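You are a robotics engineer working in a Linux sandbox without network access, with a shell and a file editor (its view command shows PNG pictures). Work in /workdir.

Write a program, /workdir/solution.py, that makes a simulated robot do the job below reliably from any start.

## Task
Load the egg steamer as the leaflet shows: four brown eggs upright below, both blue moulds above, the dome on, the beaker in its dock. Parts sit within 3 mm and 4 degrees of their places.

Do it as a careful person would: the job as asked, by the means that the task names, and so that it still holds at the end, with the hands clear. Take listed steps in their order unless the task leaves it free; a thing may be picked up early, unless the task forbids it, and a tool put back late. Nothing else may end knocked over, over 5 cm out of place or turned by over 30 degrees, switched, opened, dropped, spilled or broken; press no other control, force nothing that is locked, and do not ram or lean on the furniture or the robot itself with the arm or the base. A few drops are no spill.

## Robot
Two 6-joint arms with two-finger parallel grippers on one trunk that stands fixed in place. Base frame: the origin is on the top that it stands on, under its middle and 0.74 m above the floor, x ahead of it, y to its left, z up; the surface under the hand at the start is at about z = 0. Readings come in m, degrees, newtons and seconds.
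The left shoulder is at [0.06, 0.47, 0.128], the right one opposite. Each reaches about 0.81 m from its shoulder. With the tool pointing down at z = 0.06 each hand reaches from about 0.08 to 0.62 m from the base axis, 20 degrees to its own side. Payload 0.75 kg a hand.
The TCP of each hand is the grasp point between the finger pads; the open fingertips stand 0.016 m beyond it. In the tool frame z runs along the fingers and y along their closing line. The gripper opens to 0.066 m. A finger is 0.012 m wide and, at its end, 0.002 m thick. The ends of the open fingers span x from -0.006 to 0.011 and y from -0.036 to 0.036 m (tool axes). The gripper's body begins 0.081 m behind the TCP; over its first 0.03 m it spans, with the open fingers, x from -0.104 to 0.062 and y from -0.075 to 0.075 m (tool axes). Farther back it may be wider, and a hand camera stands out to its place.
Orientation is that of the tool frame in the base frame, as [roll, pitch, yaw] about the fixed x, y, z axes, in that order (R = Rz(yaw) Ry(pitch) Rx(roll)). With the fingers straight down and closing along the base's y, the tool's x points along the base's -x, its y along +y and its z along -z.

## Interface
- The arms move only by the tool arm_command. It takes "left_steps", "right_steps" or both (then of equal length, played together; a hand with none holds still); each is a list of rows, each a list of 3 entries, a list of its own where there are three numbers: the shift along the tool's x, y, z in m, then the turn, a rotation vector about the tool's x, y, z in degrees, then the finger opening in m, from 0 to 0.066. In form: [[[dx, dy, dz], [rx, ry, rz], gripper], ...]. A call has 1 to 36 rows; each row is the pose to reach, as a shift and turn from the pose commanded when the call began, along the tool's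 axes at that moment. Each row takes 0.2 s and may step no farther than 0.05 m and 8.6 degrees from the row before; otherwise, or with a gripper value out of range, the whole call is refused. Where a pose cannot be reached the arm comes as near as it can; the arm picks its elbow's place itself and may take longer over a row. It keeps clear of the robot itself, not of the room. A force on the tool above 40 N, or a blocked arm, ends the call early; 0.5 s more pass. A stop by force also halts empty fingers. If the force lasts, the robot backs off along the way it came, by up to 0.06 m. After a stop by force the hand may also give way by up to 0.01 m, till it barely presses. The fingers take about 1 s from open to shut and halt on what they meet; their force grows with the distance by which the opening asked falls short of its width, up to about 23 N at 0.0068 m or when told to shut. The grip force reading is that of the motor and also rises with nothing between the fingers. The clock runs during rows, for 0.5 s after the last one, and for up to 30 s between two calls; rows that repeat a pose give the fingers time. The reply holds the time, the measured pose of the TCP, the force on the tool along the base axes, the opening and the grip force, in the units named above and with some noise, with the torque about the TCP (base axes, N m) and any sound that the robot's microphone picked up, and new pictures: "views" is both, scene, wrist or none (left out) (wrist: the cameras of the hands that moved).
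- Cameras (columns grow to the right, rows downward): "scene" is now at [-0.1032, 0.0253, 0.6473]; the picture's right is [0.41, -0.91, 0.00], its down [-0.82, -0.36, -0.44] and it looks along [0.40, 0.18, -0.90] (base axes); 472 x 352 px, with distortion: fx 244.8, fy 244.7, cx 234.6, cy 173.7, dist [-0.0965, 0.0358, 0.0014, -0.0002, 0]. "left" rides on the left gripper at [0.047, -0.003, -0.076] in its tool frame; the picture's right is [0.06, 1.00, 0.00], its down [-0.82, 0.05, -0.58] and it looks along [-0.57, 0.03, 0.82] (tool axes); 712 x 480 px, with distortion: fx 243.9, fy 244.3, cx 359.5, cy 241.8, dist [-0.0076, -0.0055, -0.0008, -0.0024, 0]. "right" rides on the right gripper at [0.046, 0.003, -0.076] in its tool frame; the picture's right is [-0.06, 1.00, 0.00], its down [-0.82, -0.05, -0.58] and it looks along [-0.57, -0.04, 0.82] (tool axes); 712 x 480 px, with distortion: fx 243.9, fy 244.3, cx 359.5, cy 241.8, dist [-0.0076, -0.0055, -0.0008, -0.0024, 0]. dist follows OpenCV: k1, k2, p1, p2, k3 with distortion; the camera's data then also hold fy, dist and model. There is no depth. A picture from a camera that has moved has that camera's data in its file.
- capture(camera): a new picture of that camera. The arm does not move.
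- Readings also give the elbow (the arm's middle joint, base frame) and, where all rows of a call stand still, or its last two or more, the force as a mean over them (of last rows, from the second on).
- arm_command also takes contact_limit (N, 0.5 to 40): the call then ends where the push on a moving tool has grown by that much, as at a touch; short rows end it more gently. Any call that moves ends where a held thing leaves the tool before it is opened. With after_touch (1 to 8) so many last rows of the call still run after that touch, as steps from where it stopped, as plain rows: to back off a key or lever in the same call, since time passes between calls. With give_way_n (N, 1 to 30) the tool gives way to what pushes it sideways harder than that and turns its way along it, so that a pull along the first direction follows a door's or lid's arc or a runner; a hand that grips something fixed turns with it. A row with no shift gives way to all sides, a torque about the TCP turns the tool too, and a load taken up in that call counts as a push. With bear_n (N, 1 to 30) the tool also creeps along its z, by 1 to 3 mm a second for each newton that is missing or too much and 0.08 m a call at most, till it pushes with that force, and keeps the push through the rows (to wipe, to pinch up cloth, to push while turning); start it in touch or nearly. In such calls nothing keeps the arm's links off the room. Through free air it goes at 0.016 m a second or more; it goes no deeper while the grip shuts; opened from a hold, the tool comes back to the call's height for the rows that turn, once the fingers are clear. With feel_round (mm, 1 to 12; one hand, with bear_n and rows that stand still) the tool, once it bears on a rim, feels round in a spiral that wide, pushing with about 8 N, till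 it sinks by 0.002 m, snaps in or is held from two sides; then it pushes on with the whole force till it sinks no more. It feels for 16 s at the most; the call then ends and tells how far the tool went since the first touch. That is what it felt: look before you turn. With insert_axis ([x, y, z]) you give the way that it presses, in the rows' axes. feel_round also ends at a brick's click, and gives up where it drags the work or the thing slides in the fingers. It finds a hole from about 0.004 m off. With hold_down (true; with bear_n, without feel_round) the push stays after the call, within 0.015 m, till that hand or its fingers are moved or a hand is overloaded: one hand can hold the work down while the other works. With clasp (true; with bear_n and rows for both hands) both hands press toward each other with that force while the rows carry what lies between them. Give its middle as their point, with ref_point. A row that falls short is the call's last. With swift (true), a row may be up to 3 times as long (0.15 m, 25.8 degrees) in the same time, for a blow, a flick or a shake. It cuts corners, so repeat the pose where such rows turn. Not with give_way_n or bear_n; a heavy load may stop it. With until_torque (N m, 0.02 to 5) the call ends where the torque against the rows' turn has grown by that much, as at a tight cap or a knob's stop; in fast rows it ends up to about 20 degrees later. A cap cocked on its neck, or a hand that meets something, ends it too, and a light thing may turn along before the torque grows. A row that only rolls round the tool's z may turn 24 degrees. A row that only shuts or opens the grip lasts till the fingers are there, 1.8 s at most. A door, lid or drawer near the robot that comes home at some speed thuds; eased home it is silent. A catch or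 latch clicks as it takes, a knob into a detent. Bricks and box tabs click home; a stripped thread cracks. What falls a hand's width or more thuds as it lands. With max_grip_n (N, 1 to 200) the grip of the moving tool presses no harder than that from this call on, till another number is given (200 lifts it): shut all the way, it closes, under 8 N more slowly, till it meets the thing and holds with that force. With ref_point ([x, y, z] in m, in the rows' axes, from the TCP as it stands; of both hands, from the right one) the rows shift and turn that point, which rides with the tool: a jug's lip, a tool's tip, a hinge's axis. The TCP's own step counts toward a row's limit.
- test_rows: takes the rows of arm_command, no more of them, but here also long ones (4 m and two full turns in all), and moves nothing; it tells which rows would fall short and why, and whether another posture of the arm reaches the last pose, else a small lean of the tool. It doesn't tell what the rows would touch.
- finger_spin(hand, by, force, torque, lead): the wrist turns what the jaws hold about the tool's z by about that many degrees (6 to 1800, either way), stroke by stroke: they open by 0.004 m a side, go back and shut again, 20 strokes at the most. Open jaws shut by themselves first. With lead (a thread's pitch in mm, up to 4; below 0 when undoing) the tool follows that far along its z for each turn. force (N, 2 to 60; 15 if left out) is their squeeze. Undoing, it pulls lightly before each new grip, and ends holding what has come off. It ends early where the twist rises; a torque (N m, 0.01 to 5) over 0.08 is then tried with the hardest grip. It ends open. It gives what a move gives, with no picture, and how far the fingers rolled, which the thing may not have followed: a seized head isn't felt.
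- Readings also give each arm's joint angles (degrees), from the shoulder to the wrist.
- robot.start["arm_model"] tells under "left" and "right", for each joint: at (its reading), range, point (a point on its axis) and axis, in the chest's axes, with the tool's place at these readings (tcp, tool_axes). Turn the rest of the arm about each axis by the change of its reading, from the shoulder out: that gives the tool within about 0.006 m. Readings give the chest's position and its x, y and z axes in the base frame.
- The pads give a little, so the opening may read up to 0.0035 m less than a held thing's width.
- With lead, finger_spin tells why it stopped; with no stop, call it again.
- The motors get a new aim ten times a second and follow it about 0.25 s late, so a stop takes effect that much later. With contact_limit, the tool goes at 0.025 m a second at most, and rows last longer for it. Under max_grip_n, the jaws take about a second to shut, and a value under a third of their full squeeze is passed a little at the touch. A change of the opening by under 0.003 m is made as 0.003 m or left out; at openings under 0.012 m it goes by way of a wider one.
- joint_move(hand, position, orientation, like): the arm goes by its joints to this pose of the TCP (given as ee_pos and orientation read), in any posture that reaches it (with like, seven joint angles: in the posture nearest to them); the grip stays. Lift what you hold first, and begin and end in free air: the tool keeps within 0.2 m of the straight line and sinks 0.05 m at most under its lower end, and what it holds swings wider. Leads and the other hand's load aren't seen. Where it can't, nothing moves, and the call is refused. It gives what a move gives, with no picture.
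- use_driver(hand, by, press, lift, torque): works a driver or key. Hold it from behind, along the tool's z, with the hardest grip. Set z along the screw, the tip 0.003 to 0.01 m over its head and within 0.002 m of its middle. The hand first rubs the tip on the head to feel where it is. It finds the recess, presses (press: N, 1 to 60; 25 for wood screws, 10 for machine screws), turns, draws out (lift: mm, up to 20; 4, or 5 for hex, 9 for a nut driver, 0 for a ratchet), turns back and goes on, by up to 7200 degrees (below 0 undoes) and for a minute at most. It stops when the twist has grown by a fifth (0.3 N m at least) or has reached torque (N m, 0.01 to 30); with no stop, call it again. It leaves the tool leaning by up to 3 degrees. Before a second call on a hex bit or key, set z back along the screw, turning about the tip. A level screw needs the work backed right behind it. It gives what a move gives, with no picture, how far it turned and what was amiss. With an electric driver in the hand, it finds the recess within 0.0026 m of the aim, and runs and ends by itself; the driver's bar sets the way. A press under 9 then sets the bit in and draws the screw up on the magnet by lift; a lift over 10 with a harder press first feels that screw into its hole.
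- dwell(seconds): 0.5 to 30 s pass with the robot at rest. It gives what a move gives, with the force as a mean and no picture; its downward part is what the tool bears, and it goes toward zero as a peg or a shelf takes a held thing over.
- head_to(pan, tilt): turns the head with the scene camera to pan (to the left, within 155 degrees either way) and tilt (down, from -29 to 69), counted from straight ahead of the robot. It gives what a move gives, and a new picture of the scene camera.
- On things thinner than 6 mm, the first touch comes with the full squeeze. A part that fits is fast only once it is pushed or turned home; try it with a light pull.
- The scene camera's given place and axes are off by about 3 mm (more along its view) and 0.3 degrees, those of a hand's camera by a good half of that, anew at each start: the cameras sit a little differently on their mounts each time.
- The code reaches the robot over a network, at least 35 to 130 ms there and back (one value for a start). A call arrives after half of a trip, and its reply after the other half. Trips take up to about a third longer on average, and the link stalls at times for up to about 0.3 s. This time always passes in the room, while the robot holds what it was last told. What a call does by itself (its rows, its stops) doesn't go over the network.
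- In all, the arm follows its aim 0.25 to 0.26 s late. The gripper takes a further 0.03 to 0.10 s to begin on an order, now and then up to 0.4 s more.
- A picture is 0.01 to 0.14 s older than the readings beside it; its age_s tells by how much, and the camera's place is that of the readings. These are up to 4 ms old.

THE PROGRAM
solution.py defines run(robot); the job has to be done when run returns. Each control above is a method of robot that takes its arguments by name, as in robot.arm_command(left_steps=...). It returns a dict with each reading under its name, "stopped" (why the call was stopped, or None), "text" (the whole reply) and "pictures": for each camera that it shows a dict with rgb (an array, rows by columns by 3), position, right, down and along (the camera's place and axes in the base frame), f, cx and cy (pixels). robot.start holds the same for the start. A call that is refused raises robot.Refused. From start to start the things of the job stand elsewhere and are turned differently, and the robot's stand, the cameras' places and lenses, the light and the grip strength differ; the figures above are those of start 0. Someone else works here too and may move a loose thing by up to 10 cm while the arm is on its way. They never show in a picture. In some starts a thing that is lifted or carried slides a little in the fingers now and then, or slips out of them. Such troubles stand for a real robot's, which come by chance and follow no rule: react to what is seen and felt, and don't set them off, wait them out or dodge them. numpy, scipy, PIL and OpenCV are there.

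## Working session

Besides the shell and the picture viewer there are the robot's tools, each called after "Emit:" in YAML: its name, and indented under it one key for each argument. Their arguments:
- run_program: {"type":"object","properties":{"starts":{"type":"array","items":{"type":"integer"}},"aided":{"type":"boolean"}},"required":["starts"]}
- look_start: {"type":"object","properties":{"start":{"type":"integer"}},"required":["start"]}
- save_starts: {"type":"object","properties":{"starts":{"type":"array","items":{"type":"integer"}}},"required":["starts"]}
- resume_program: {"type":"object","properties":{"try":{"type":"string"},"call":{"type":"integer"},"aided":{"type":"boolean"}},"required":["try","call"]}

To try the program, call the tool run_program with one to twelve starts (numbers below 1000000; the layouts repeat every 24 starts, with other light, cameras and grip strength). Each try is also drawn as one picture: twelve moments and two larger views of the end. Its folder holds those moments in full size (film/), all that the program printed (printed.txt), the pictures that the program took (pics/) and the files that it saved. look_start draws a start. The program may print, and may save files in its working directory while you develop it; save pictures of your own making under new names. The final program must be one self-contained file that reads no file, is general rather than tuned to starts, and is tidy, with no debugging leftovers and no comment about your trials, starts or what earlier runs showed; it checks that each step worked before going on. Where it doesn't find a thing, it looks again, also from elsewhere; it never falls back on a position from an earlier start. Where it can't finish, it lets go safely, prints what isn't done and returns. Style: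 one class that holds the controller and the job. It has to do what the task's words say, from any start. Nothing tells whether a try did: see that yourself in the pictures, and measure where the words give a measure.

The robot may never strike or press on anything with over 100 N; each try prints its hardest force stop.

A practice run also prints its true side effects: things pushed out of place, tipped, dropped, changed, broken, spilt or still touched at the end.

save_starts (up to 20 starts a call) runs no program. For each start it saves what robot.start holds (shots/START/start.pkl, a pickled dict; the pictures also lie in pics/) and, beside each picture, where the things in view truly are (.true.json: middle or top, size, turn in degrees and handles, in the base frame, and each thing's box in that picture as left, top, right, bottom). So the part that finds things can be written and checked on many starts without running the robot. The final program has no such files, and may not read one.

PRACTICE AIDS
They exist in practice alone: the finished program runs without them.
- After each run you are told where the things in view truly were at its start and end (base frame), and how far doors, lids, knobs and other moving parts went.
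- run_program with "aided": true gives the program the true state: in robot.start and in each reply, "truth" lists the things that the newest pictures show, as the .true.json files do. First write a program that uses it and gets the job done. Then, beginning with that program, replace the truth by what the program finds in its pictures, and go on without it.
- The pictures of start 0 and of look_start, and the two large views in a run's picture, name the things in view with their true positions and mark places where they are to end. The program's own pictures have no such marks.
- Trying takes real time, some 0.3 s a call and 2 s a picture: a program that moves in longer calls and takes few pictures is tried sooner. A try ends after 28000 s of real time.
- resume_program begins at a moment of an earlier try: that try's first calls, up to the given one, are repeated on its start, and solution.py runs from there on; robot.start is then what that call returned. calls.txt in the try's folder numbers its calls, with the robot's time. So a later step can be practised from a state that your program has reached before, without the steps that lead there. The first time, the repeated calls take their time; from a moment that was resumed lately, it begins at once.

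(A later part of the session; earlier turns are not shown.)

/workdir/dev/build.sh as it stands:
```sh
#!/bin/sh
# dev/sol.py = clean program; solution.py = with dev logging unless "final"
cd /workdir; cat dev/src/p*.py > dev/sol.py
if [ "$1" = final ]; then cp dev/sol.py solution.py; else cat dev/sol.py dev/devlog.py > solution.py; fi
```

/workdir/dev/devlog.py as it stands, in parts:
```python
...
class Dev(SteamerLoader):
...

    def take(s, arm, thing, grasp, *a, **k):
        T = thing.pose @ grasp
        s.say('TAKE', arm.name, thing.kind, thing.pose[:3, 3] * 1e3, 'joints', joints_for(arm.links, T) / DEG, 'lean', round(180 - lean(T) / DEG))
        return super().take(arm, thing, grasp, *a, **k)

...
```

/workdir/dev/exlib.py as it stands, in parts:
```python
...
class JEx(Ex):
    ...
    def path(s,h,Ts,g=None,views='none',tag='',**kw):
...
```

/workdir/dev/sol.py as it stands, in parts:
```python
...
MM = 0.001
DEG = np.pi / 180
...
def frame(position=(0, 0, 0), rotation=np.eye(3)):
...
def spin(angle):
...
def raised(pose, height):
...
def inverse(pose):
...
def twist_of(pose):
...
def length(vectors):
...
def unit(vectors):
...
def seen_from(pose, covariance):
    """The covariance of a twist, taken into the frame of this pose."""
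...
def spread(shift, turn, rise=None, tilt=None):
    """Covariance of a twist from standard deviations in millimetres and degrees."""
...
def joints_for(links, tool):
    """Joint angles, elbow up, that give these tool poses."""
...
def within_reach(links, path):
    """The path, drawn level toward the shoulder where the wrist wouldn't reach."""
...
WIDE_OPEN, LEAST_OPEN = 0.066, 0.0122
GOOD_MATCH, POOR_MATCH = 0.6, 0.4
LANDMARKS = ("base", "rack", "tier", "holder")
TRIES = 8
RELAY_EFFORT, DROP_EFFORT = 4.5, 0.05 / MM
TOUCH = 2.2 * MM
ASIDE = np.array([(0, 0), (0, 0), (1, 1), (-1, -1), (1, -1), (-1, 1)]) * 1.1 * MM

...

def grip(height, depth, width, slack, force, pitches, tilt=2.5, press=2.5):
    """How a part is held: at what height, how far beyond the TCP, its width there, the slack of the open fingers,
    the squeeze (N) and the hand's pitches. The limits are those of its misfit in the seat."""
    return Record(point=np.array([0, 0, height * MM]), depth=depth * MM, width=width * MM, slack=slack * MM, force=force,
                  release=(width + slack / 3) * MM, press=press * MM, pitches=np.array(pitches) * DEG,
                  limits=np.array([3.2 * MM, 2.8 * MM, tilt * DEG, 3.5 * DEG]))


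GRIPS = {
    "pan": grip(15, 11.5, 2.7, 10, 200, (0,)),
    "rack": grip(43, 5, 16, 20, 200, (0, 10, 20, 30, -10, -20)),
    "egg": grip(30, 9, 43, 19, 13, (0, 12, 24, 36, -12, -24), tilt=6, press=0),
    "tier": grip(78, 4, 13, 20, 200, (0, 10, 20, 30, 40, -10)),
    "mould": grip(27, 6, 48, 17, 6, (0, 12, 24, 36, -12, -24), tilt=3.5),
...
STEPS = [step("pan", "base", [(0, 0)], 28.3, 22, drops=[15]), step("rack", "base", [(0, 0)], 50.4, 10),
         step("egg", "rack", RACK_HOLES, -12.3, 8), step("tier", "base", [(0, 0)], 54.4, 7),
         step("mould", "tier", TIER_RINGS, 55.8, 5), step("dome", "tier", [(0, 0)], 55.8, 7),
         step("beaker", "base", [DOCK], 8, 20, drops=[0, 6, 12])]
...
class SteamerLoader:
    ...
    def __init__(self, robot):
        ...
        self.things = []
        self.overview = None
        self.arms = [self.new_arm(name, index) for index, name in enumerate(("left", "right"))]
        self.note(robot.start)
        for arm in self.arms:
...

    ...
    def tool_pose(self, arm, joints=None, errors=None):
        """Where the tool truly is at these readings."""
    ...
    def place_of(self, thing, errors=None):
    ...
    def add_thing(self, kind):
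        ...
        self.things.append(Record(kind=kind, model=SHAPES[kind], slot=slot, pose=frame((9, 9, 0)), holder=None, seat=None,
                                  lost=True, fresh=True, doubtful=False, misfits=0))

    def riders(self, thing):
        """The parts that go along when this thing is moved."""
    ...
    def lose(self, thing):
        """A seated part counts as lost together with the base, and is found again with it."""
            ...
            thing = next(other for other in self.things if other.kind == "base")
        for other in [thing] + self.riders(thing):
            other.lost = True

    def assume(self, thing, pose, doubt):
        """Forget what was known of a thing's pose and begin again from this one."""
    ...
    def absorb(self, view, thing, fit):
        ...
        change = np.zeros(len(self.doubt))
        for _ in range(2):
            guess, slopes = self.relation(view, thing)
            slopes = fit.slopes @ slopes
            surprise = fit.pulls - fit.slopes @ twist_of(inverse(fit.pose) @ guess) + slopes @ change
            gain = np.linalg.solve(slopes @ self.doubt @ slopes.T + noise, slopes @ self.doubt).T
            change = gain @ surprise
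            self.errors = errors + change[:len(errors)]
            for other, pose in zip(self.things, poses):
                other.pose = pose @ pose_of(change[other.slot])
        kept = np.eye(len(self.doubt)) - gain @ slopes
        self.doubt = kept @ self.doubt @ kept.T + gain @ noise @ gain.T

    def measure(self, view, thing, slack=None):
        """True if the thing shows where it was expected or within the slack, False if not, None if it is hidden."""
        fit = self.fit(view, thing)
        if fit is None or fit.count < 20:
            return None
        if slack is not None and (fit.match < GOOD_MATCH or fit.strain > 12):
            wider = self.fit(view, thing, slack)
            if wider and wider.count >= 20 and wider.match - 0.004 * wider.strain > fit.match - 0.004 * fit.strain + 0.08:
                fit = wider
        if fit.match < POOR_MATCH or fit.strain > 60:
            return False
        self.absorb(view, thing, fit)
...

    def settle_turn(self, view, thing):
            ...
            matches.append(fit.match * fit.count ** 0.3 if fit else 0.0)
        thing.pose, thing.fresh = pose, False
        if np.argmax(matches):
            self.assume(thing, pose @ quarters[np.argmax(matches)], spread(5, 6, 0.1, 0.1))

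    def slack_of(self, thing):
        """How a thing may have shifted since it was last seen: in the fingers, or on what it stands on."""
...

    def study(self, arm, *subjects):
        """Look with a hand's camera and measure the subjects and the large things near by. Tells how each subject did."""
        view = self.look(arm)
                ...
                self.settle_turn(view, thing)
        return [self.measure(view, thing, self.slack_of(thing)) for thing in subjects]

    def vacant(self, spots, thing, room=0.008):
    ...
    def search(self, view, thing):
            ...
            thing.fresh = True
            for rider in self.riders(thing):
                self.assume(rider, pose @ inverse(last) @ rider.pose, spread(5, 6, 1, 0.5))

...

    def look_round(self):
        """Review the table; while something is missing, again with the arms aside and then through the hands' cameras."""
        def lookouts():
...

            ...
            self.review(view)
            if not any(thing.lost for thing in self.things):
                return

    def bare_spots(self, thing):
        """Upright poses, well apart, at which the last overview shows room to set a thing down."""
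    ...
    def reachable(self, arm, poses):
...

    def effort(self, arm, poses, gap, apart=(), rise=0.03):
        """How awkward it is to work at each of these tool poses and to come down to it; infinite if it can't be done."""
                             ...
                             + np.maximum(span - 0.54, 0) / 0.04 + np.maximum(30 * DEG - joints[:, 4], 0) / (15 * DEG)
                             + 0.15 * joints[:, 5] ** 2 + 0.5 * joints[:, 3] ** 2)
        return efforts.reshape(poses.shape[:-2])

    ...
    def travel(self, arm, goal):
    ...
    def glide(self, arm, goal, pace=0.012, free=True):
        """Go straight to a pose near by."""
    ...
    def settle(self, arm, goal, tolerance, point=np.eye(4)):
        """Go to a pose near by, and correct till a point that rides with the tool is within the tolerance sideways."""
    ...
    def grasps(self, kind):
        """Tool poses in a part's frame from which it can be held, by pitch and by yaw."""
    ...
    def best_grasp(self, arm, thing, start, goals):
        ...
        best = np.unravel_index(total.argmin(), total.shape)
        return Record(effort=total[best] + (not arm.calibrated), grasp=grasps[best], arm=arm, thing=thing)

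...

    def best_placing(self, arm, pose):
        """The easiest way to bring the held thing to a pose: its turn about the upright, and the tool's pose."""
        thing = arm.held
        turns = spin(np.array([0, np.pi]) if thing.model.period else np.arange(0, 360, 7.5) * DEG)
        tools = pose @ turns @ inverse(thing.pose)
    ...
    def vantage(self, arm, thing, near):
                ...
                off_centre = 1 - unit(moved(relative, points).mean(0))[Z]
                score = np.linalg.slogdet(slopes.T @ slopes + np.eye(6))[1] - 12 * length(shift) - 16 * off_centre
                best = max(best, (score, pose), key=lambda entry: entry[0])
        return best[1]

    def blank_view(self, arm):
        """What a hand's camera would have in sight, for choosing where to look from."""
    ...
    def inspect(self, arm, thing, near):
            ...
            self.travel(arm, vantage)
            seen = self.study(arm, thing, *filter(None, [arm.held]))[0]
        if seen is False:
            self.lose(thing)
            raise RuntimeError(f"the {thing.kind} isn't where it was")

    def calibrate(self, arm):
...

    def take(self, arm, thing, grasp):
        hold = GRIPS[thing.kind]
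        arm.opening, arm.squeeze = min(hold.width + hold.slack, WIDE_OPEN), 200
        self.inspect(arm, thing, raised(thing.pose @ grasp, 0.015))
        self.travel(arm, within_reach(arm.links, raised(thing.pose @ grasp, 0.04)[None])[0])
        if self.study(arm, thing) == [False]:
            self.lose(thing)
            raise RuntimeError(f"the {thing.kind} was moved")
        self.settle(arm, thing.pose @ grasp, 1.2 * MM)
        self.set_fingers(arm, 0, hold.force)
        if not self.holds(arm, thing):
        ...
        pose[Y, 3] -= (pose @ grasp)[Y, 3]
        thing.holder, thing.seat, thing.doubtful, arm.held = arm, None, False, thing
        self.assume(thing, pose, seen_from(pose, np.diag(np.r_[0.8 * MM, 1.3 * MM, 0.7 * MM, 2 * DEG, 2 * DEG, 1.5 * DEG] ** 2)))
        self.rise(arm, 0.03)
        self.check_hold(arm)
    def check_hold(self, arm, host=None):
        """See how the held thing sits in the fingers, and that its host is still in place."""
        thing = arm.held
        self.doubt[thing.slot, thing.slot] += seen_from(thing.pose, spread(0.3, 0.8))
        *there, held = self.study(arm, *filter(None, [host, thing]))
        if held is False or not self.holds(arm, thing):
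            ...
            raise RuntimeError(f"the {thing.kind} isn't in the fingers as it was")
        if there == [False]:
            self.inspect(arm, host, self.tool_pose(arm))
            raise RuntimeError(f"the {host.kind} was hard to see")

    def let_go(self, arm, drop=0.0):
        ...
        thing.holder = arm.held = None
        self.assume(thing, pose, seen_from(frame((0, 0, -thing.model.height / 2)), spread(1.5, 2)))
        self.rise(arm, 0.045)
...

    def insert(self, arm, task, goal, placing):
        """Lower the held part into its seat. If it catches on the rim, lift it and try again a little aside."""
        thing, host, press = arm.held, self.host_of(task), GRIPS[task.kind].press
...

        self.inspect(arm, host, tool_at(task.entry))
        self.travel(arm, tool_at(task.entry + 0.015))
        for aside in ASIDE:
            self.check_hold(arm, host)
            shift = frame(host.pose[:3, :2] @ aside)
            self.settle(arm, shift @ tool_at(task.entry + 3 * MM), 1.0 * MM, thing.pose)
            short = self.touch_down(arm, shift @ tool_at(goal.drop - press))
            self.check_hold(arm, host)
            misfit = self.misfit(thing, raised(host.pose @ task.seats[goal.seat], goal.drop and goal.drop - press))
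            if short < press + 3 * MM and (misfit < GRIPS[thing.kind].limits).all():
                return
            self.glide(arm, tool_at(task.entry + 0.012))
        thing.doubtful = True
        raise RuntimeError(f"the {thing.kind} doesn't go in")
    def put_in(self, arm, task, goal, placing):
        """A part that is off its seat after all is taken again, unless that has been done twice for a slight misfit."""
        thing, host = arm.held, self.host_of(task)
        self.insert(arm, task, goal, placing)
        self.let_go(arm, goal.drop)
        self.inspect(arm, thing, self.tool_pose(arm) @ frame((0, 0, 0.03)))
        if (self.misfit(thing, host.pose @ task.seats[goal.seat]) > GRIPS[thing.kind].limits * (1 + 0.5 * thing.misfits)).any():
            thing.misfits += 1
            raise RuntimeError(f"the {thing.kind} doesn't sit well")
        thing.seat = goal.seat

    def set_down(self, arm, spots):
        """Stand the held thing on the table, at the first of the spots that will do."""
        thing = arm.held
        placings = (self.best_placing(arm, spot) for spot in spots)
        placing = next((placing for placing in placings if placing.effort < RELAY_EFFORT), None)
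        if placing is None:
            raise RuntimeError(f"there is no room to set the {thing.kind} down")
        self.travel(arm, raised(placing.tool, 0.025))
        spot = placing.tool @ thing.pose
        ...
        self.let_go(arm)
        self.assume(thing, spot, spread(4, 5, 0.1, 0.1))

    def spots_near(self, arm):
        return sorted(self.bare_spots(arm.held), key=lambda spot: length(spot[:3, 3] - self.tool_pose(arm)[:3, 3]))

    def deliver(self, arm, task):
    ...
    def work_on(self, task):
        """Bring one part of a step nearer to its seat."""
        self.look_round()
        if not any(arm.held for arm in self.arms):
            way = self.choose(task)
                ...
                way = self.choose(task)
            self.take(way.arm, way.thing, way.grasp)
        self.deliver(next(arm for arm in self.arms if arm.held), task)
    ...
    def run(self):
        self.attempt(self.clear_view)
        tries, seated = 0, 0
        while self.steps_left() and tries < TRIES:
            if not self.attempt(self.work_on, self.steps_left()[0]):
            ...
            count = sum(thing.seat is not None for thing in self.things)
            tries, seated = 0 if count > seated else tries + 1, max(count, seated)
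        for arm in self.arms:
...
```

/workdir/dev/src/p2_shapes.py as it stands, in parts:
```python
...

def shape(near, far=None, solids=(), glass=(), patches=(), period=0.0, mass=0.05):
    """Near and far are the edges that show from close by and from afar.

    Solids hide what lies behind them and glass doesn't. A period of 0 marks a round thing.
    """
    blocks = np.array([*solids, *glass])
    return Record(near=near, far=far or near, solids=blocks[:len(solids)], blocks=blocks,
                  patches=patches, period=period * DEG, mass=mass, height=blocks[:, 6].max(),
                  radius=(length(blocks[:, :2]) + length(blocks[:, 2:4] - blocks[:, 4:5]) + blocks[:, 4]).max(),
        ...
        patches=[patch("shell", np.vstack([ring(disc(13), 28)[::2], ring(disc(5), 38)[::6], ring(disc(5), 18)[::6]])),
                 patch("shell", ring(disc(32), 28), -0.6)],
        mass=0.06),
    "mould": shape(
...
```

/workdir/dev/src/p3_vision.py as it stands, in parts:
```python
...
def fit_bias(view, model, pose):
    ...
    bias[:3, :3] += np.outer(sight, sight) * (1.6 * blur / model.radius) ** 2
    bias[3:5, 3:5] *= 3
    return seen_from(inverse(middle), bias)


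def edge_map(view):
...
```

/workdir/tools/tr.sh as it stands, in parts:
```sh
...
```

```bash
cd /workdir/tools && cat > eggs.py <<'EOF'
"""eggs.py RUN... : history of the true tilt of eggs in the rack (call:tilt at changes)"""
from ev import *
for run in sys.argv[1:]:
  for d in sorted(glob.glob(f'/workdir/runs/{run}*')):
    LOG,EV=pickle.load(open(d+'/log.pkl','rb'));H={}
    for i,(n,kw,r) in enumerate(LOG):
        tr=r.get('truth') or [];rk=[t for t in tr if t['name']=='egg rack']
        for t in tr:
            if t['name']=='brown egg' and .06<t['centre'][2]<.072:
                k=next((k for k in H if length(np.array(k)-t['centre'][:2])<.015),tuple(t['centre'][:2]))
                h=H.setdefault(k,[]);s=(t['tilt'],)
                if not h or h[-1][1]!=s: h.append((i,s,r['t']))
            if t['name']=='egg rack' and t['centre'][2]<.077 and t['centre'][2]>.07:
                h=H.setdefault((9,9),[]);s=tuple(int(round(x*1e3)) for x in t['centre'][:2])
                if not h or h[-1][1]!=s: h.append((i,s,r['t']))
    print(d[-10:])
    for k,h in H.items(): print(' ',' '.join(f"{i}:{','.join(map(str,s))}" for i,s,t in h))
EOF
python eggs.py 018 019_start2; cd ..; ALL=2 tools/tr.sh 018 270 286 | cut -c1-150
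```

```text
[270 t355] move l [261.7 611.8 106.] miss [-0.6 1. -0.] [0. 0.3 -0.2] F [-0.3, -0.5, 3.1]
[271 t355] see l dome True n171 m0.87 s3 [-0.1 0.5 1.2 0.4 -0.2 -0.] | true [266. 608. 34.] tilt 0 est-true [-4.4 3.6 -0.5]
[272 t357] move l [261.6 611.6 66.] miss [-0.3 0.1 0.1] [0.2 0.1 0.3] F [0.6, 0.8, 3.6]
[273 t359] fingers (0, 200) gap 0.027 22.7
[274 t361] move l [261.3 611.4 95.2] miss [0.2 0.4 0.4] [-0.1 -0.1 -0.] F [-1.9, -1.8, -2.0]
[274 t361] TROUBLE the left arm was stopped: stopped in row 4 (left hand): the held thing left the tool; the commanded pose is now the measured one
[275 t362] fingers (0.014,) gap 0.014 0.0
[276 t362] search S dome True [260.4 615.6 0.] 87 [0.52, 0.51, 0.34]
[276 t362] CHOOSE dome left 0.11 cpu 0.2
[276 t362] TAKE left dome [260.4 615.6 0.] joints [36. -11.4 135.5 -0. 55.9 38.7] lean 0
[277 t365] move l [260.4 615.6 111.] miss [-0.8 -0.3 -1.4] [-0.2 0.2 -0.] F [0.6, 0.3, -3.3]
[278 t365] see l dome True n176 m0.84 s1 [-0.2 0.1 0.4 0.4 -0.1 0.1] | true [265. 612. 34.] tilt 0 est-true [-4.4 3.4 -0.5]
[279 t366] move l [260.6 615.4 106.] miss [-0.2 0.4 0.] [-0.1 0. -0.1] F [-0.3, 0.0, 2.5]
[280 t366] see l dome True n175 m0.84 s2 [0.4 0.3 0.5 0.3 -0.1 0.] | true [265. 612. 34.] tilt 0 est-true [-4.4 3.5 -0.5]
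[281 t368] move l [260.6 615.5 66.] miss [-0.2 0.6 0.8] [-0.1 -0. -0.1] F [-0.3, 0.5, 3.0]
[282 t370] fingers (0, 200) gap 0.027 23.0
[283 t371] move l [260.3 615.8 96.1] miss [0.2 -0.5 0.5] [0.1 0.1 0.1] F [0.2, 1.0, -4.4]
[284 t371] see l dome* True n119 m0.81 s1 [0.5 0.3 0.9 0.1 -0.2 0.4] | true [265. 613. 64.] tilt 0 est-true [-3.9 2.6 0.7]
[284 t371] PUT left dome 0 0.0 effort 0.04 joints [-32.9 2.1 97.5 -0.3 80.1 -30.7]
[285 t374] move l [367.9 109.9 212.8] miss [-103.1 482.9 19.6] [0.6 -0.1 -0.3] F [1.6, 0.8, 1.4]
[285 t374] TROUBLE the left arm was stopped: stopped in row 9 (left hand): the held thing left the tool; the commanded pose is now the measured one
[286 t376] fingers (0.014,) gap 0.014 0.0Traceback (most recent call last):
  File "/workdir/tools/eggs.py", line 12, in <module>
    if not h or h[-1][1]!=s: h.append((i,s,r['t']))
                                           ~^^^^^
KeyError: 't'
```

```bash
cd /workdir/tools && sed -i "s/,r\['t'\]))/,0))/g" eggs.py && python eggs.py 018 019_start2; cd ..; ALL=2 tools/tr.sh 018 286 296 | cut -c1-150; python - <<'EOF'
import sys;sys.path.insert(0,'/workdir/tools')
from ev import *
R=load('018')
print(R.LOG[274][2]['text'][:700]);
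for c in (283,285,287):
    print(c,R.LOG[c][2].get('t'),R.LOG[c][2].get('left_ee_pos'),R.LOG[c][2].get('sound'),[k for k in R.LOG[c][2] if 'left' not in k and 'right' not in k])
print([l for l in R.LOG[285][2]['text'].split('\n') if 'ound' in l or 'ear' in l])
EOF
```

```text
018_start0
  111:367,266 112:368,266 178:368,267 199:366,266
  134:2 178:1 343:0
  155:2 157:9 199:8
  176:0 178:3 263:2
  199:3 200:2 317:1
019_start2
  49:386,159 71:387,159 143:386,159
  71:1 141:3 222:2
  94:1 140:2 279:1
  117:2 118:3 141:2
  140:3 150:6 179:7
[286 t376] fingers (0.014,) gap 0.014 0.0
[287 t376] search S dome True [262.9 616.6 0.] 91 [0.69, 0.69, 0.36]
[287 t376] CHOOSE dome left 0.1 cpu 0.2
[287 t376] TAKE left dome [262.9 616.6 0.] joints [35.8 -10.9 135. -0. 55.9 35.2] lean 0
[288 t379] move l [262.9 616.6 111.] miss [-1.8 1.1 -0.1] [0. 0.2 -0.] F [0.2, -0.2, 1.4]
[289 t379] see l dome True n172 m0.84 s1 [-0.6 0. 0.2 0.3 -0.1 0.3] | true [267. 613. 34.] tilt 0 est-true [-3.8 3. -0.5]
[290 t380] move l [263.2 616. 106.] miss [0.9 -1.2 0.] [-0.2 -0.1 0.1] F [0.7, 1.1, 3.5]
[291 t380] see l dome True n175 m0.85 s1 [0.2 0.6 0.4 0.3 -0.1 0.1] | true [267. 613. 34.] tilt 0 est-true [-4. 3.1 -0.5]
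[292 t382] move l [263. 616.1 66.] miss [0.8 0.1 -0.6] [-0.1 0.3 -0.1] F [1.2, -0.1, 2.6]
[293 t384] fingers (0, 200) gap 0.027 23.0
[294 t385] move l [263.8 616.5 94.6] miss [0.1 0.4 -0.1] [0.1 0.1 0.2] F [-0.6, 0.3, -5.0]
[295 t385] see l dome* True n116 m0.82 s1 [0.5 0.3 0.7 0. -0.1 0.2] | true [267. 614. 63.] tilt 0 est-true [-3.8 3.6 1.]
[295 t385] PUT left dome 0 0.0 effort 0.04 joints [-32.8 2.5 97.3 -0.4 80.2 -30.6]
[296 t392] move l [369. 109.8 241.4] miss [-0.7 -1.2 -4.5] [0. 0.1 -0.1] F [-5.5, 6.8, -4.4]
t: 360.8
left_ee_pos: [0.2658, 0.6102, 0.0971]
left_orientation: [179.7, 1.2, 178.0]
left_force: [-1.9, -1.8, -2.0]
left_torque: [0.06, -0.07, 0.0]
left_finger_gap: 0.0
left_finger_force: 17.8
left_joint angles: [-34.7, -15.4, 0.0, 132.4, 0.5, 61.9, -37.0]
left_elbow: [0.0421, 0.4572, 0.4328]
right_ee_pos: [0.2468, -0.4682, 0.269]
right_orientation: [179.8, -0.2, -179.8]
right_force: [0.0, 0.0, -0.3]
right_torque: [0.0, -0.02, -0.02]
right_finger_gap: 0.0659
right_finger_force: 0.0
right_joint angles: [0.3, -31.7, 0.0, 111.3, 0.2, 100.7, 0.2]
right_elbow: [-0.0471, -0.471, 0.414]
left joints allow a turn about the tool's z of: [130.0, -210.0]
chest position: [-0.0001, 0.0001, 0.128]
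chest ax
283 370.8 [0.2649, 0.6137, 0.0982] None ['stopped', 'text', 't', 'chest position', 'chest axes', 'head pan, tilt', 'truth', 'pictures']
285 374.1 [0.2684, 0.5902, 0.2339] None ['stopped', 'text', 't', 'chest position', 'chest axes', 'head pan, tilt', 'heard', 'truth', 'pictures']
287 None None None ['stopped', 'text', 'taken', 'truth', 'pictures']
['heard: thud']
```

```bash
cd /workdir && cp -r dev/src dev/src_019 && cat tools/ed.py && cat > /tmp/e1.py <<'EOF'
import sys;sys.path.insert(0,'/workdir/tools')
from ed import *
# ---- shapes / bias
sub(2,'''def shape(near, far=None, solids=(), glass=(), patches=(), period=0.0, mass=0.05):
    """Near and far are the edges that show from close by and from afar.

    Solids hide what lies behind them and glass doesn't. A period of 0 marks a round thing.
    """''','''def shape(near, far=None, solids=(), glass=(), patches=(), period=0.0, mass=0.05, nod=0.0):
    """Near and far are the edges that show from close by and from afar.

    Solids hide what lies behind them and glass doesn't. A period of 0 marks a round thing.
    Nod is how far (degrees) a picture may deceive about its lean toward the camera.
    """''')
sub(2,'patches=patches, period=period * DEG, mass=mass, height','patches=patches, period=period * DEG, mass=mass, nod=nod * DEG, height')
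sub(2,'''                 patch("shell", ring(disc(32), 28), -0.6)],
        mass=0.06),''','''                 patch("shell", ring(disc(32), 28), -0.6)],
        mass=0.06, nod=4),''')
sub(3,'''    bias[3:5, 3:5] *= 3
''','''    bias[3:5, 3:5] *= 3
    across = unit(np.cross(sight, (0, 0, 1)))
    bias[3:, 3:] += np.outer(across, across) * model.nod ** 2
''')
# ---- figures
sub(4,'TRIES = 8','TRIES = 12')
sub(4,'ASIDE = np.array([(0, 0), (0, 0), (1, 1), (-1, -1), (1, -1), (-1, 1)]) * 1.1 * MM','ASIDE = np.array([(0, 0), (1, 1), (-1, -1), (1, -1), (-1, 1), (0, 0)]) * 1.1 * MM')
sub(4,'''def grip(height, depth, width, slack, force, pitches, tilt=2.5, press=2.5):
    """How a part is held: at what height, how far beyond the TCP, its width there, the slack of the open fingers,
    the squeeze (N) and the hand's pitches. The limits are those of its misfit in the seat."""
    return Record(point=np.array([0, 0, height * MM]), depth=depth * MM, width=width * MM, slack=slack * MM, force=force,
                  release=(width + slack / 3) * MM, press=press * MM, pitches=np.array(pitches) * DEG,
                  limits=np.array([3.2 * MM, 2.8 * MM, tilt * DEG, 3.5 * DEG]))
''','''def grip(height, depth, width, slack, force, pitches, tilt=1.5, press=2.5, sway=2.0):
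    """How a part is held: at what height, how far beyond the TCP, its width there, the slack of the open fingers,
    the squeeze (N) and the hand's pitches; how far it may lean in its seat, how far it is pressed beyond it,
    and how far it tends to tip in the fingers."""
    return Record(point=np.array([0, 0, height * MM]), depth=depth * MM, width=width * MM, slack=slack * MM, force=force,
                  release=(width + slack / 3) * MM, press=press * MM, pitches=np.array(pitches) * DEG, sway=sway,
                  limits=np.array([3.2 * MM, 2.8 * MM, tilt * DEG, 3.5 * DEG]))
''')
sub(4,'grip(15, 11.5, 2.7, 10, 200, (0,)),','grip(15, 11.5, 2.7, 10, 200, (0,), tilt=2.5),')
sub(4,'tilt=6, press=0),','tilt=2.8, press=0, sway=0.6),')
sub(4,'''        self.overview = None
''','''        self.overview = None
        self.tries, self.random = 0, np.random.default_rng(0)
''')
sub(4,'lost=True, fresh=True, doubtful=False, misfits=0))','lost=True, fresh=True, doubtful=False, sought=False, misfits=0, misses=0))')
sub(4,'''        for other in [thing] + self.riders(thing):
            other.lost = True
''','''        for other in [thing] + self.riders(thing):
            other.lost, other.sought = True, False
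''')
sub(4,'''    def measure(self, view, thing, slack=None):''','''    def measure(self, view, thing, slack=None, least=POOR_MATCH):''')
sub(4,'''            wider = self.fit(view, thing, slack)
            if wider and wider.count >= 20 and wider.match - 0.004 * wider.strain > fit.match - 0.004 * fit.strain + 0.08:
                fit = wider
        if fit.match < POOR_MATCH or fit.strain > 60:''','''            wider = self.fit(view, thing, slack)
            if (wider and wider.count >= 20 and wider.strain < 18
                    and wider.match - 0.004 * wider.strain > fit.match - 0.004 * fit.strain + 0.08):
                fit = wider
        if fit.match < least or fit.strain > 60:''')
sub(4,'''        thing.pose, thing.fresh = pose, False
        if np.argmax(matches):''','''        thing.pose, thing.fresh = pose, np.sum(np.array(matches) > 0.85 * max(matches)) != 1
        if np.argmax(matches):''')
sub(4,'''    def study(self, arm, *subjects):
        """Look with a hand's camera and measure the subjects and the large things near by. Tells how each subject did."""''',
'''    def study(self, arm, *subjects, strict=False):
        """Look with a hand's camera and measure the subjects and the large things near by. Tells how each subject did.

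        A strict look asks for a good match, though for less each time that a thing has missed it.
        """''')
sub(4,'''        return [self.measure(view, thing, self.slack_of(thing)) for thing in subjects]
''','''        return [self.measure(view, thing, self.slack_of(thing), max(POOR_MATCH, strict * (GOOD_MATCH - 0.06 * thing.misses)))
                for thing in subjects]
''')
sub(4,'''            for rider in self.riders(thing):
                self.assume(rider, pose @ inverse(last) @ rider.pose, spread(5, 6, 1, 0.5))''','''            for rider in self.riders(thing):
                self.assume(rider, pose @ rider.on_base, spread(5, 6, 1, 0.5))''')
sub(4,'''    def look_round(self):
        """Review the table; while something is missing, again with the arms aside and then through the hands' cameras."""''','''    def look_round(self, needed):
        """Review the table; while something is missing, again with the arms aside and then through the hands' cameras.

        What was sought in vain like this is only sought again when its kind is needed.
        """''')
sub(4,'''            if not any(thing.lost for thing in self.things):
                return
''','''            if not any(thing.lost and (thing.kind in needed or not thing.sought) for thing in self.things):
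                return
        for thing in self.things:
            thing.sought = thing.lost
''')
sub(4,'''                             + 0.15 * joints[:, 5] ** 2 + 0.5 * joints[:, 3] ** 2)
''','''                             + 0.15 * joints[:, 5] ** 2 + 0.5 * joints[:, 3] ** 2 + self.whim(len(joints)))
''')
sub(4,'''    def effort(self, arm, poses''','''    def whim(self, count=None):
        """Chance costs that grow with the failed tries, so that a choice that failed isn't made over and over."""
        return 0.3 * max(self.tries - 1, 0) * self.random.random(count)

    def effort(self, arm, poses''')
# ---- choosing
sub(5,'grasp=grasps[best], arm=arm, thing=thing)','grasp=grasps[best], arm=arm, thing=thing, goals=goals)')
sub(5,'''    def best_placing(self, arm, pose):
        """The easiest way to bring the held thing to a pose: its turn about the upright, and the tool's pose."""
        thing = arm.held
        turns = spin(np.array([0, np.pi]) if thing.model.period else np.arange(0, 360, 7.5) * DEG)''','''    def best_placing(self, arm, pose, any_turn=False):
        """The easiest way to bring the held thing to a pose: its turn about the upright, and the tool's pose."""
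        thing = arm.held
        turns = spin(np.array([0, np.pi]) if thing.model.period and not any_turn else np.arange(0, 360, 7.5) * DEG)''')
sub(5,'''- 12 * length(shift) - 16 * off_centre
''','''- 12 * length(shift) - 16 * off_centre - 2 * self.whim()
''')
sub(5,'''            seen = self.study(arm, thing, *filter(None, [arm.held]))[0]
        if seen is False:
            self.lose(thing)
            raise RuntimeError(f"the {thing.kind} isn't where it was")
''','''            seen = self.study(arm, thing, strict=True)[0]
        self.confirm(thing, seen)

    def confirm(self, thing, seen):
        if seen is False:
            thing.misses += 1
            self.lose(thing)
            raise RuntimeError(f"the {thing.kind} isn't where it was")
''')
sub(5,'''    def take(self, arm, thing, grasp):
        hold = GRIPS[thing.kind]
        arm.opening, arm.squeeze = min(hold.width + hold.slack, WIDE_OPEN), 200
        self.inspect(arm, thing, raised(thing.pose @ grasp, 0.015))
        self.travel(arm, within_reach(arm.links, raised(thing.pose @ grasp, 0.04)[None])[0])
        if self.study(arm, thing) == [False]:
            self.lose(thing)
            raise RuntimeError(f"the {thing.kind} was moved")
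        self.settle(arm, thing.pose @ grasp, 1.2 * MM)
''','''    def approach(self, way):
        """Look at a thing from close by, choose the grasp anew, and look again from just above it."""
        arm, thing, hold = way.arm, way.thing, GRIPS[way.thing.kind]
        arm.opening, arm.squeeze = min(hold.width + hold.slack, WIDE_OPEN), 200
        self.inspect(arm, thing, raised(thing.pose @ way.grasp, 0.015))
        way = self.best_grasp(arm, thing, thing.pose, way.goals)
        if np.isinf(way.effort):
            raise RuntimeError(f"the {thing.kind} can't be taken as planned")
        planned = thing.pose @ way.grasp
        self.travel(arm, within_reach(arm.links, raised(planned, 0.04)[None])[0])
        self.confirm(thing, self.study(arm, thing, strict=True)[0])
        change = twist_of(inverse(planned) @ thing.pose @ way.grasp)
        if length(change[:3]) > 6 * MM or length(change[3:]) > 8 * DEG:
            raise RuntimeError(f"the {thing.kind} has moved")
        return way.grasp

    def take(self, way):
        arm, thing, hold = way.arm, way.thing, GRIPS[way.thing.kind]
        grasp = self.approach(way)
        self.settle(arm, thing.pose @ grasp, 1.2 * MM)
''')
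sub(5,'''        thing.holder, thing.seat, thing.doubtful, arm.held = arm, None, False, thing
        self.assume(thing, pose, seen_from(pose, np.diag(np.r_[0.8 * MM, 1.3 * MM, 0.7 * MM, 2 * DEG, 2 * DEG, 1.5 * DEG] ** 2)))
''','''        arm.held, thing.holder, thing.taken_from = thing, arm, thing.pose
        thing.doubtful = thing.fresh = False
        self.assume(thing, pose, seen_from(pose, spread(1.1, 1.5, 0.7, hold.sway)))
''')
sub(5,'''        """See how the held thing sits in the fingers, and that its host is still in place."""
        thing = arm.held
        self.doubt[thing.slot, thing.slot] += seen_from(thing.pose, spread(0.3, 0.8))
''','''        """See how the held thing sits in the fingers. Tells whether its host, if given, seems to be in place."""
        thing = arm.held
        self.doubt[thing.slot, thing.slot] += seen_from(thing.pose, spread(0.3, 0.4 * GRIPS[thing.kind].sway))
''')
sub(5,'''        if there == [False]:
            self.inspect(arm, host, self.tool_pose(arm))
            raise RuntimeError(f"the {host.kind} was hard to see")
''','''        return there != [False]
''')
sub(5,'spread(1.5, 2)))','spread(2, 2, 1.5, 4)))')
sub(5,'''        self.inspect(arm, host, tool_at(task.entry))
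        self.travel(arm, tool_at(task.entry + 0.015))
        for aside in ASIDE:
            self.check_hold(arm, host)
            shift = frame(host.pose[:3, :2] @ aside)
            self.settle(arm, shift @ tool_at(task.entry + 3 * MM), 1.0 * MM, thing.pose)
            short = self.touch_down(arm, shift @ tool_at(goal.drop - press))
            self.check_hold(arm, host)
            misfit = self.misfit(thing, raised(host.pose @ task.seats[goal.seat], goal.drop and goal.drop - press))
            if short < press + 3 * MM and (misfit < GRIPS[thing.kind].limits).all():
                return
            self.glide(arm, tool_at(task.entry + 0.012))
''','''        for _ in range(2):
            self.inspect(arm, host, tool_at(task.entry))
            self.travel(arm, tool_at(task.entry + 0.015))
            if self.check_hold(arm, host):
                break
        aside = np.zeros(2)
        for guess in ASIDE:
            shift = frame((*aside, 0))
            self.settle(arm, shift @ tool_at(task.entry + 3 * MM), 1.0 * MM, thing.pose)
            target = shift @ tool_at(goal.drop - press)
            short = self.touch_down(arm, target)
            miss = ((self.tool_pose(arm) - target) @ thing.pose)[:2, 3]
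            self.check_hold(arm, host)
            misfit = self.misfit(thing, raised(host.pose @ task.seats[goal.seat], goal.drop and goal.drop - press))
            if short < press + 3 * MM and (misfit < self.limits_of(thing)).all():
                return
            away = (self.place_of(thing) - host.pose)[:2, Z]
            aside = aside + unit(away) * max(miss @ unit(away) + 1.6 * MM, 0) if length(away) > 1.2 * DEG else guess
            self.glide(arm, tool_at(task.entry + 0.012))
            self.check_hold(arm, host)
''')
sub(5,'''If it catches on the rim, lift it and try again a little aside."""''','''If it catches on the rim, it leans away from there: try again that way."""''')
sub(5,'''    def insert(self''','''    def limits_of(self, thing):
        """The misfit that is allowed. It grows a little each time that the part had to be taken again."""
        return GRIPS[thing.kind].limits * (1 + 0.1 * thing.misfits)

    def insert(self''')
sub(5,'''        """A part that is off its seat after all is taken again, unless that has been done twice for a slight misfit."""
''','''        """Put the held part in and see how it sits; an egg's lean only shows from two sides."""
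''')
sub(5,'''        self.inspect(arm, thing, self.tool_pose(arm) @ frame((0, 0, 0.03)))
        if (self.misfit(thing, host.pose @ task.seats[goal.seat]) > GRIPS[thing.kind].limits * (1 + 0.5 * thing.misfits)).any():
            thing.misfits += 1
            raise RuntimeError(f"the {thing.kind} doesn't sit well")
        thing.seat = goal.seat
''','''        self.inspect(arm, thing, self.tool_pose(arm) @ frame((0, 0, 0.03)))
        if thing.model.nod:
            self.inspect(arm, thing, self.side_look(arm, thing))
        if (self.misfit(thing, host.pose @ task.seats[goal.seat]) > self.limits_of(thing)).any():
            thing.misfits += 1
            raise RuntimeError(f"the {thing.kind} doesn't sit well")
        thing.seat, thing.on_base = goal.seat, inverse(self.host_of(STEPS[0]).pose) @ thing.pose
''')
sub(5,'''    def blank_view(self, arm):''','''    def side_look(self, arm, thing):
        """The tool's pose swung a quarter turn round a thing, to the side where that is easier."""
        pivot = frame(thing.pose[:3, 3])
        poses = pivot @ spin(np.array([-90, 90]) * DEG) @ inverse(pivot) @ self.tool_pose(arm)
        costs = abs(joints_for(arm.links, poses)[:, 5]) + 3 * ~self.reachable(arm, poses)
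        return raised(poses[costs.argmin()], -0.04)

    def blank_view(self, arm):''')
sub(5,'''        placings = (self.best_placing(arm, spot) for spot in spots)
        placing = next((placing for placing in placings if placing.effort < RELAY_EFFORT), None)
        if placing is None:
            raise RuntimeError(f"there is no room to set the {thing.kind} down")
''','''        placings = [self.best_placing(arm, spot, thing.doubtful) for spot in spots]
        placing = min(placings, key=lambda placing: max(placing.effort, RELAY_EFFORT), default=None)
        if placing is None or np.isinf(placing.effort):
            raise RuntimeError(f"there is no room to set the {thing.kind} down")
''')
sub(5,'''        self.assume(thing, spot, spread(4, 5, 0.1, 0.1))
''','''        self.assume(thing, spot, spread(4, 5, 0.1, 0.1))
        thing.fresh = True
''')
sub(5,'''        return sorted(self.bare_spots(arm.held), key=lambda spot: length(spot[:3, 3] - self.tool_pose(arm)[:3, 3]))
''','''        """Where the held thing could go: back where it came from, or to a bare spot, the nearest first."""
        thing = arm.held
        spots = sorted(self.bare_spots(thing), key=lambda spot: length(spot[:3, 3] - self.tool_pose(arm)[:3, 3]))
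        return [thing.taken_from] * (thing.taken_from[Z, 3] < 5 * MM) + spots
''')
sub(5,'''        self.look_round()
''','''        self.look_round(("base", task.kind))
''')
sub(5,'self.take(way.arm, way.thing, way.grasp)','self.take(way)')
sub(5,'''        tries, seated = 0, 0
        while self.steps_left() and tries < TRIES:''','''        seated = 0
        while self.steps_left() and self.tries < TRIES:''')
sub(5,'tries, seated = 0 if count > seated else tries + 1, max(count, seated)','self.tries, seated = 0 if count > seated else self.tries + 1, max(count, seated)')
sub(DEV,'''    def take(s, arm, thing, grasp, *a, **k):
        T = thing.pose @ grasp
''','''    def approach(s, way):
        arm, thing = way.arm, way.thing
        grasp = super().approach(way)
        T = thing.pose @ grasp
''')
sub(DEV,'return super().take(arm, thing, grasp, *a, **k)','return grasp')
EOF
python /tmp/e1.py && dev/build.sh && sed -n 1,200p tools/mock.py
```

```text
def sub(f,a,b,n=1):
    f={'1':'p1_geometry','2':'p2_shapes','3':'p3_vision','4':'p4_job','5':'p5_job'}.get(str(f),f)
    f=f if '/' in f else f'/workdir/dev/src/{f}.py'
    s=open(f).read(); assert s.count(a)>=1,(f,a); assert n==0 or s.count(a)==1,('many',f,a); open(f,'w').write(s.replace(a,b))
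DEV='/workdir/dev/devlog.py'
"""mock.py [shift] starts... : planner only, ideal arms, true poses"""
from dv import *
import sol,os
sol.LAG*=0
class Bot:
    class Refused(Exception): pass
    def __init__(s,n):
        s.start=pickle.load(open(f'/workdir/shots/{n}/start.pkl','rb'));s.r=dict(s.start);s.rows=s.calls=s.pics=0
    def pose(s,a): return frame(s.r[a+'_ee_pos'],Rotation.from_euler('xyz',s.r[a+'_orientation'],degrees=True).as_matrix())
    def arm_command(s,**k):
        for a in('left','right'):
            if a+'_steps' in k:
                R=k[a+'_steps'];T=np.array([np.zeros(6)]+[np.r_[r[0],np.array(r[1])*DEG] for r in R]);P=s.pose(a)@pose_of(T);d=twist_of(inverse(P[:-1])@P[1:])
                assert length(d[:,:3]).max()<.05 and length(d[:,3:]).max()<8.6*DEG and length(np.diff(T[:,:3],axis=0)).max()<.05
                if length(np.diff(T[:,3:],axis=0)).max()>8.6*DEG: s.rv=length(np.diff(T[:,3:],axis=0)).max()/DEG
                s.r[a+'_ee_pos']=P[-1,:3,3];s.r[a+'_orientation']=Rotation.from_matrix(P[-1,:3,:3]).as_euler('xyz',degrees=True);s.r[a+'_finger_gap']=R[-1][2] or s.width;s.rows+=len(R);s.calls+=1
        return {**s.r,'stopped':None}
class Mock(SteamerLoader):
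    def look(s,arm=None):
        s.robot.pics+=1
        if not hasattr(s,'sv'): p=s.robot.start['pictures']['scene'];s.sv=view_of(p);s.sv.arm=None;s.sv.as_read=camera_as_read(p)
        return s.sv
    def learn_lag(s,*a): pass
    def measure(s,*a): return True
    def settle_turn(s,*a): pass
    def search(s,v,t):
        for i,(k,P) in enumerate(s.T):
            if k==t.kind: s.assume(t,P,spread(1,1));del s.T[i];return
    def take(s,arm,t,g):
        s.robot.width=GRIPS[t.kind].width;s.out.append(f"{t.kind}{'R'*(arm.name=='right')}{round(180-lean(g)/DEG) or ''}");super().take(arm,t,g)
    def put_in(s,arm,task,i,p):
        s.drop=i.drop
        if task.kind=='beaker': s.out[-1]+=f'd{i.drop*1e3:.0f}'
        if p.effort>1.5: s.out[-1]+=f'({p.effort:.1f})'
        super().put_in(arm,task,i,p)
    def vantage(s,*a):
        v=super().vantage(*a)
        if v is None: s.out.append('(nv)')
        return v
    def touch_down(s,arm,goal):
        if not s.__dict__.pop('drop',0): goal=raised(goal,PRESS)
        return super().touch_down(arm,goal)
    def set_down(s,*a): s.out[-1]+='>';super().set_down(*a)
    def route(s,arm,goal):
        p=super().route(arm,goal);c=s.clearance(arm,p,max(arm.gap,arm.opening),cargo=True)
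        if c.min()<min(.004,c[0]-.001,c[-1]-.001): s.out.append(f'!room{c.min()*1e3:.0f}')
        s.top=max(s.top,p[:,2,3].max() if arm.held else 0)
        return p
    def attempt(s,f,*a):
        try: f(*a);return True
        except RuntimeError as e:
            if s.out[-1:]!=[f'[{e}]']: s.out.append(f'[{e}]')
            return False
def truth(n):
    T={}
    for c in('scene','left','right'):
        for t in (lambda j:j if isinstance(j,list) else j['things'])(json.load(open(f'/workdir/shots/{n}/pics/000_{c}.true.json'))): T[t['name'],tuple(t['centre'])]=t
    T=list(T.values());o=true_things(T)
    for t in T:
        if t['name']=='leaflet' and t['centre'][1]>-.1: o.append(('leaflet',frame([*t['centre'][:2],0],about(Z,(t['yaw']+90)*DEG))@frame((-.0965,0,0))))
    return o
def one(n):
    j=Mock(Bot(n));j.T=truth(n);j.out=[];j.top=0;t=time.time();note=''
    miss=[k for k,(c,_) in SOUGHT.items() if sum(x[0]==k for x in j.T)<c]
    if miss:
        v=j.look()
        for k in SOUGHT:
            for th in [x for x in j.things if x.kind==k]:
                j.search(v,th)
        for th in j.things:
            if th.lost: SteamerLoader.search(j,v,th)
        j.things=[th for th in j.things if not th.lost];j.T=[];note=''
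    else:
        for th in j.things: j.search(None,th)
    if os.environ.get('MOVE'):
        rg=np.random.default_rng(n+int(os.environ.get('SEED',0)));th=j.of_kind(os.environ['MOVE'])[0]
        for _ in range(300):
            a=rg.uniform(0,7);P=frame(np.r_[np.cos(a),np.sin(a),0]*rg.uniform(.06,.1))@th.pose
            if j.vacant(moved(P,th.model.skin),th,.008).all(): th.pose=P;note+=str(np.round(P[:2,3]*1e3));break
    import io,contextlib
    with contextlib.redirect_stdout(io.StringIO()) as f: j.run()
    return f"{n} {note} {' '.join(j.out)} {'' if 'loaded' in f.getvalue() else 'FAIL'} top{j.top:.2f} {time.time()-t:.0f}s {getattr(j.robot,'rv','')}"
if __name__=='__main__':
    from multiprocessing import Pool
    with Pool(2) as P:
        for r in P.imap(one,[int(a) for a in sys.argv[1:]] or range(24)): print(r,flush=True)
```

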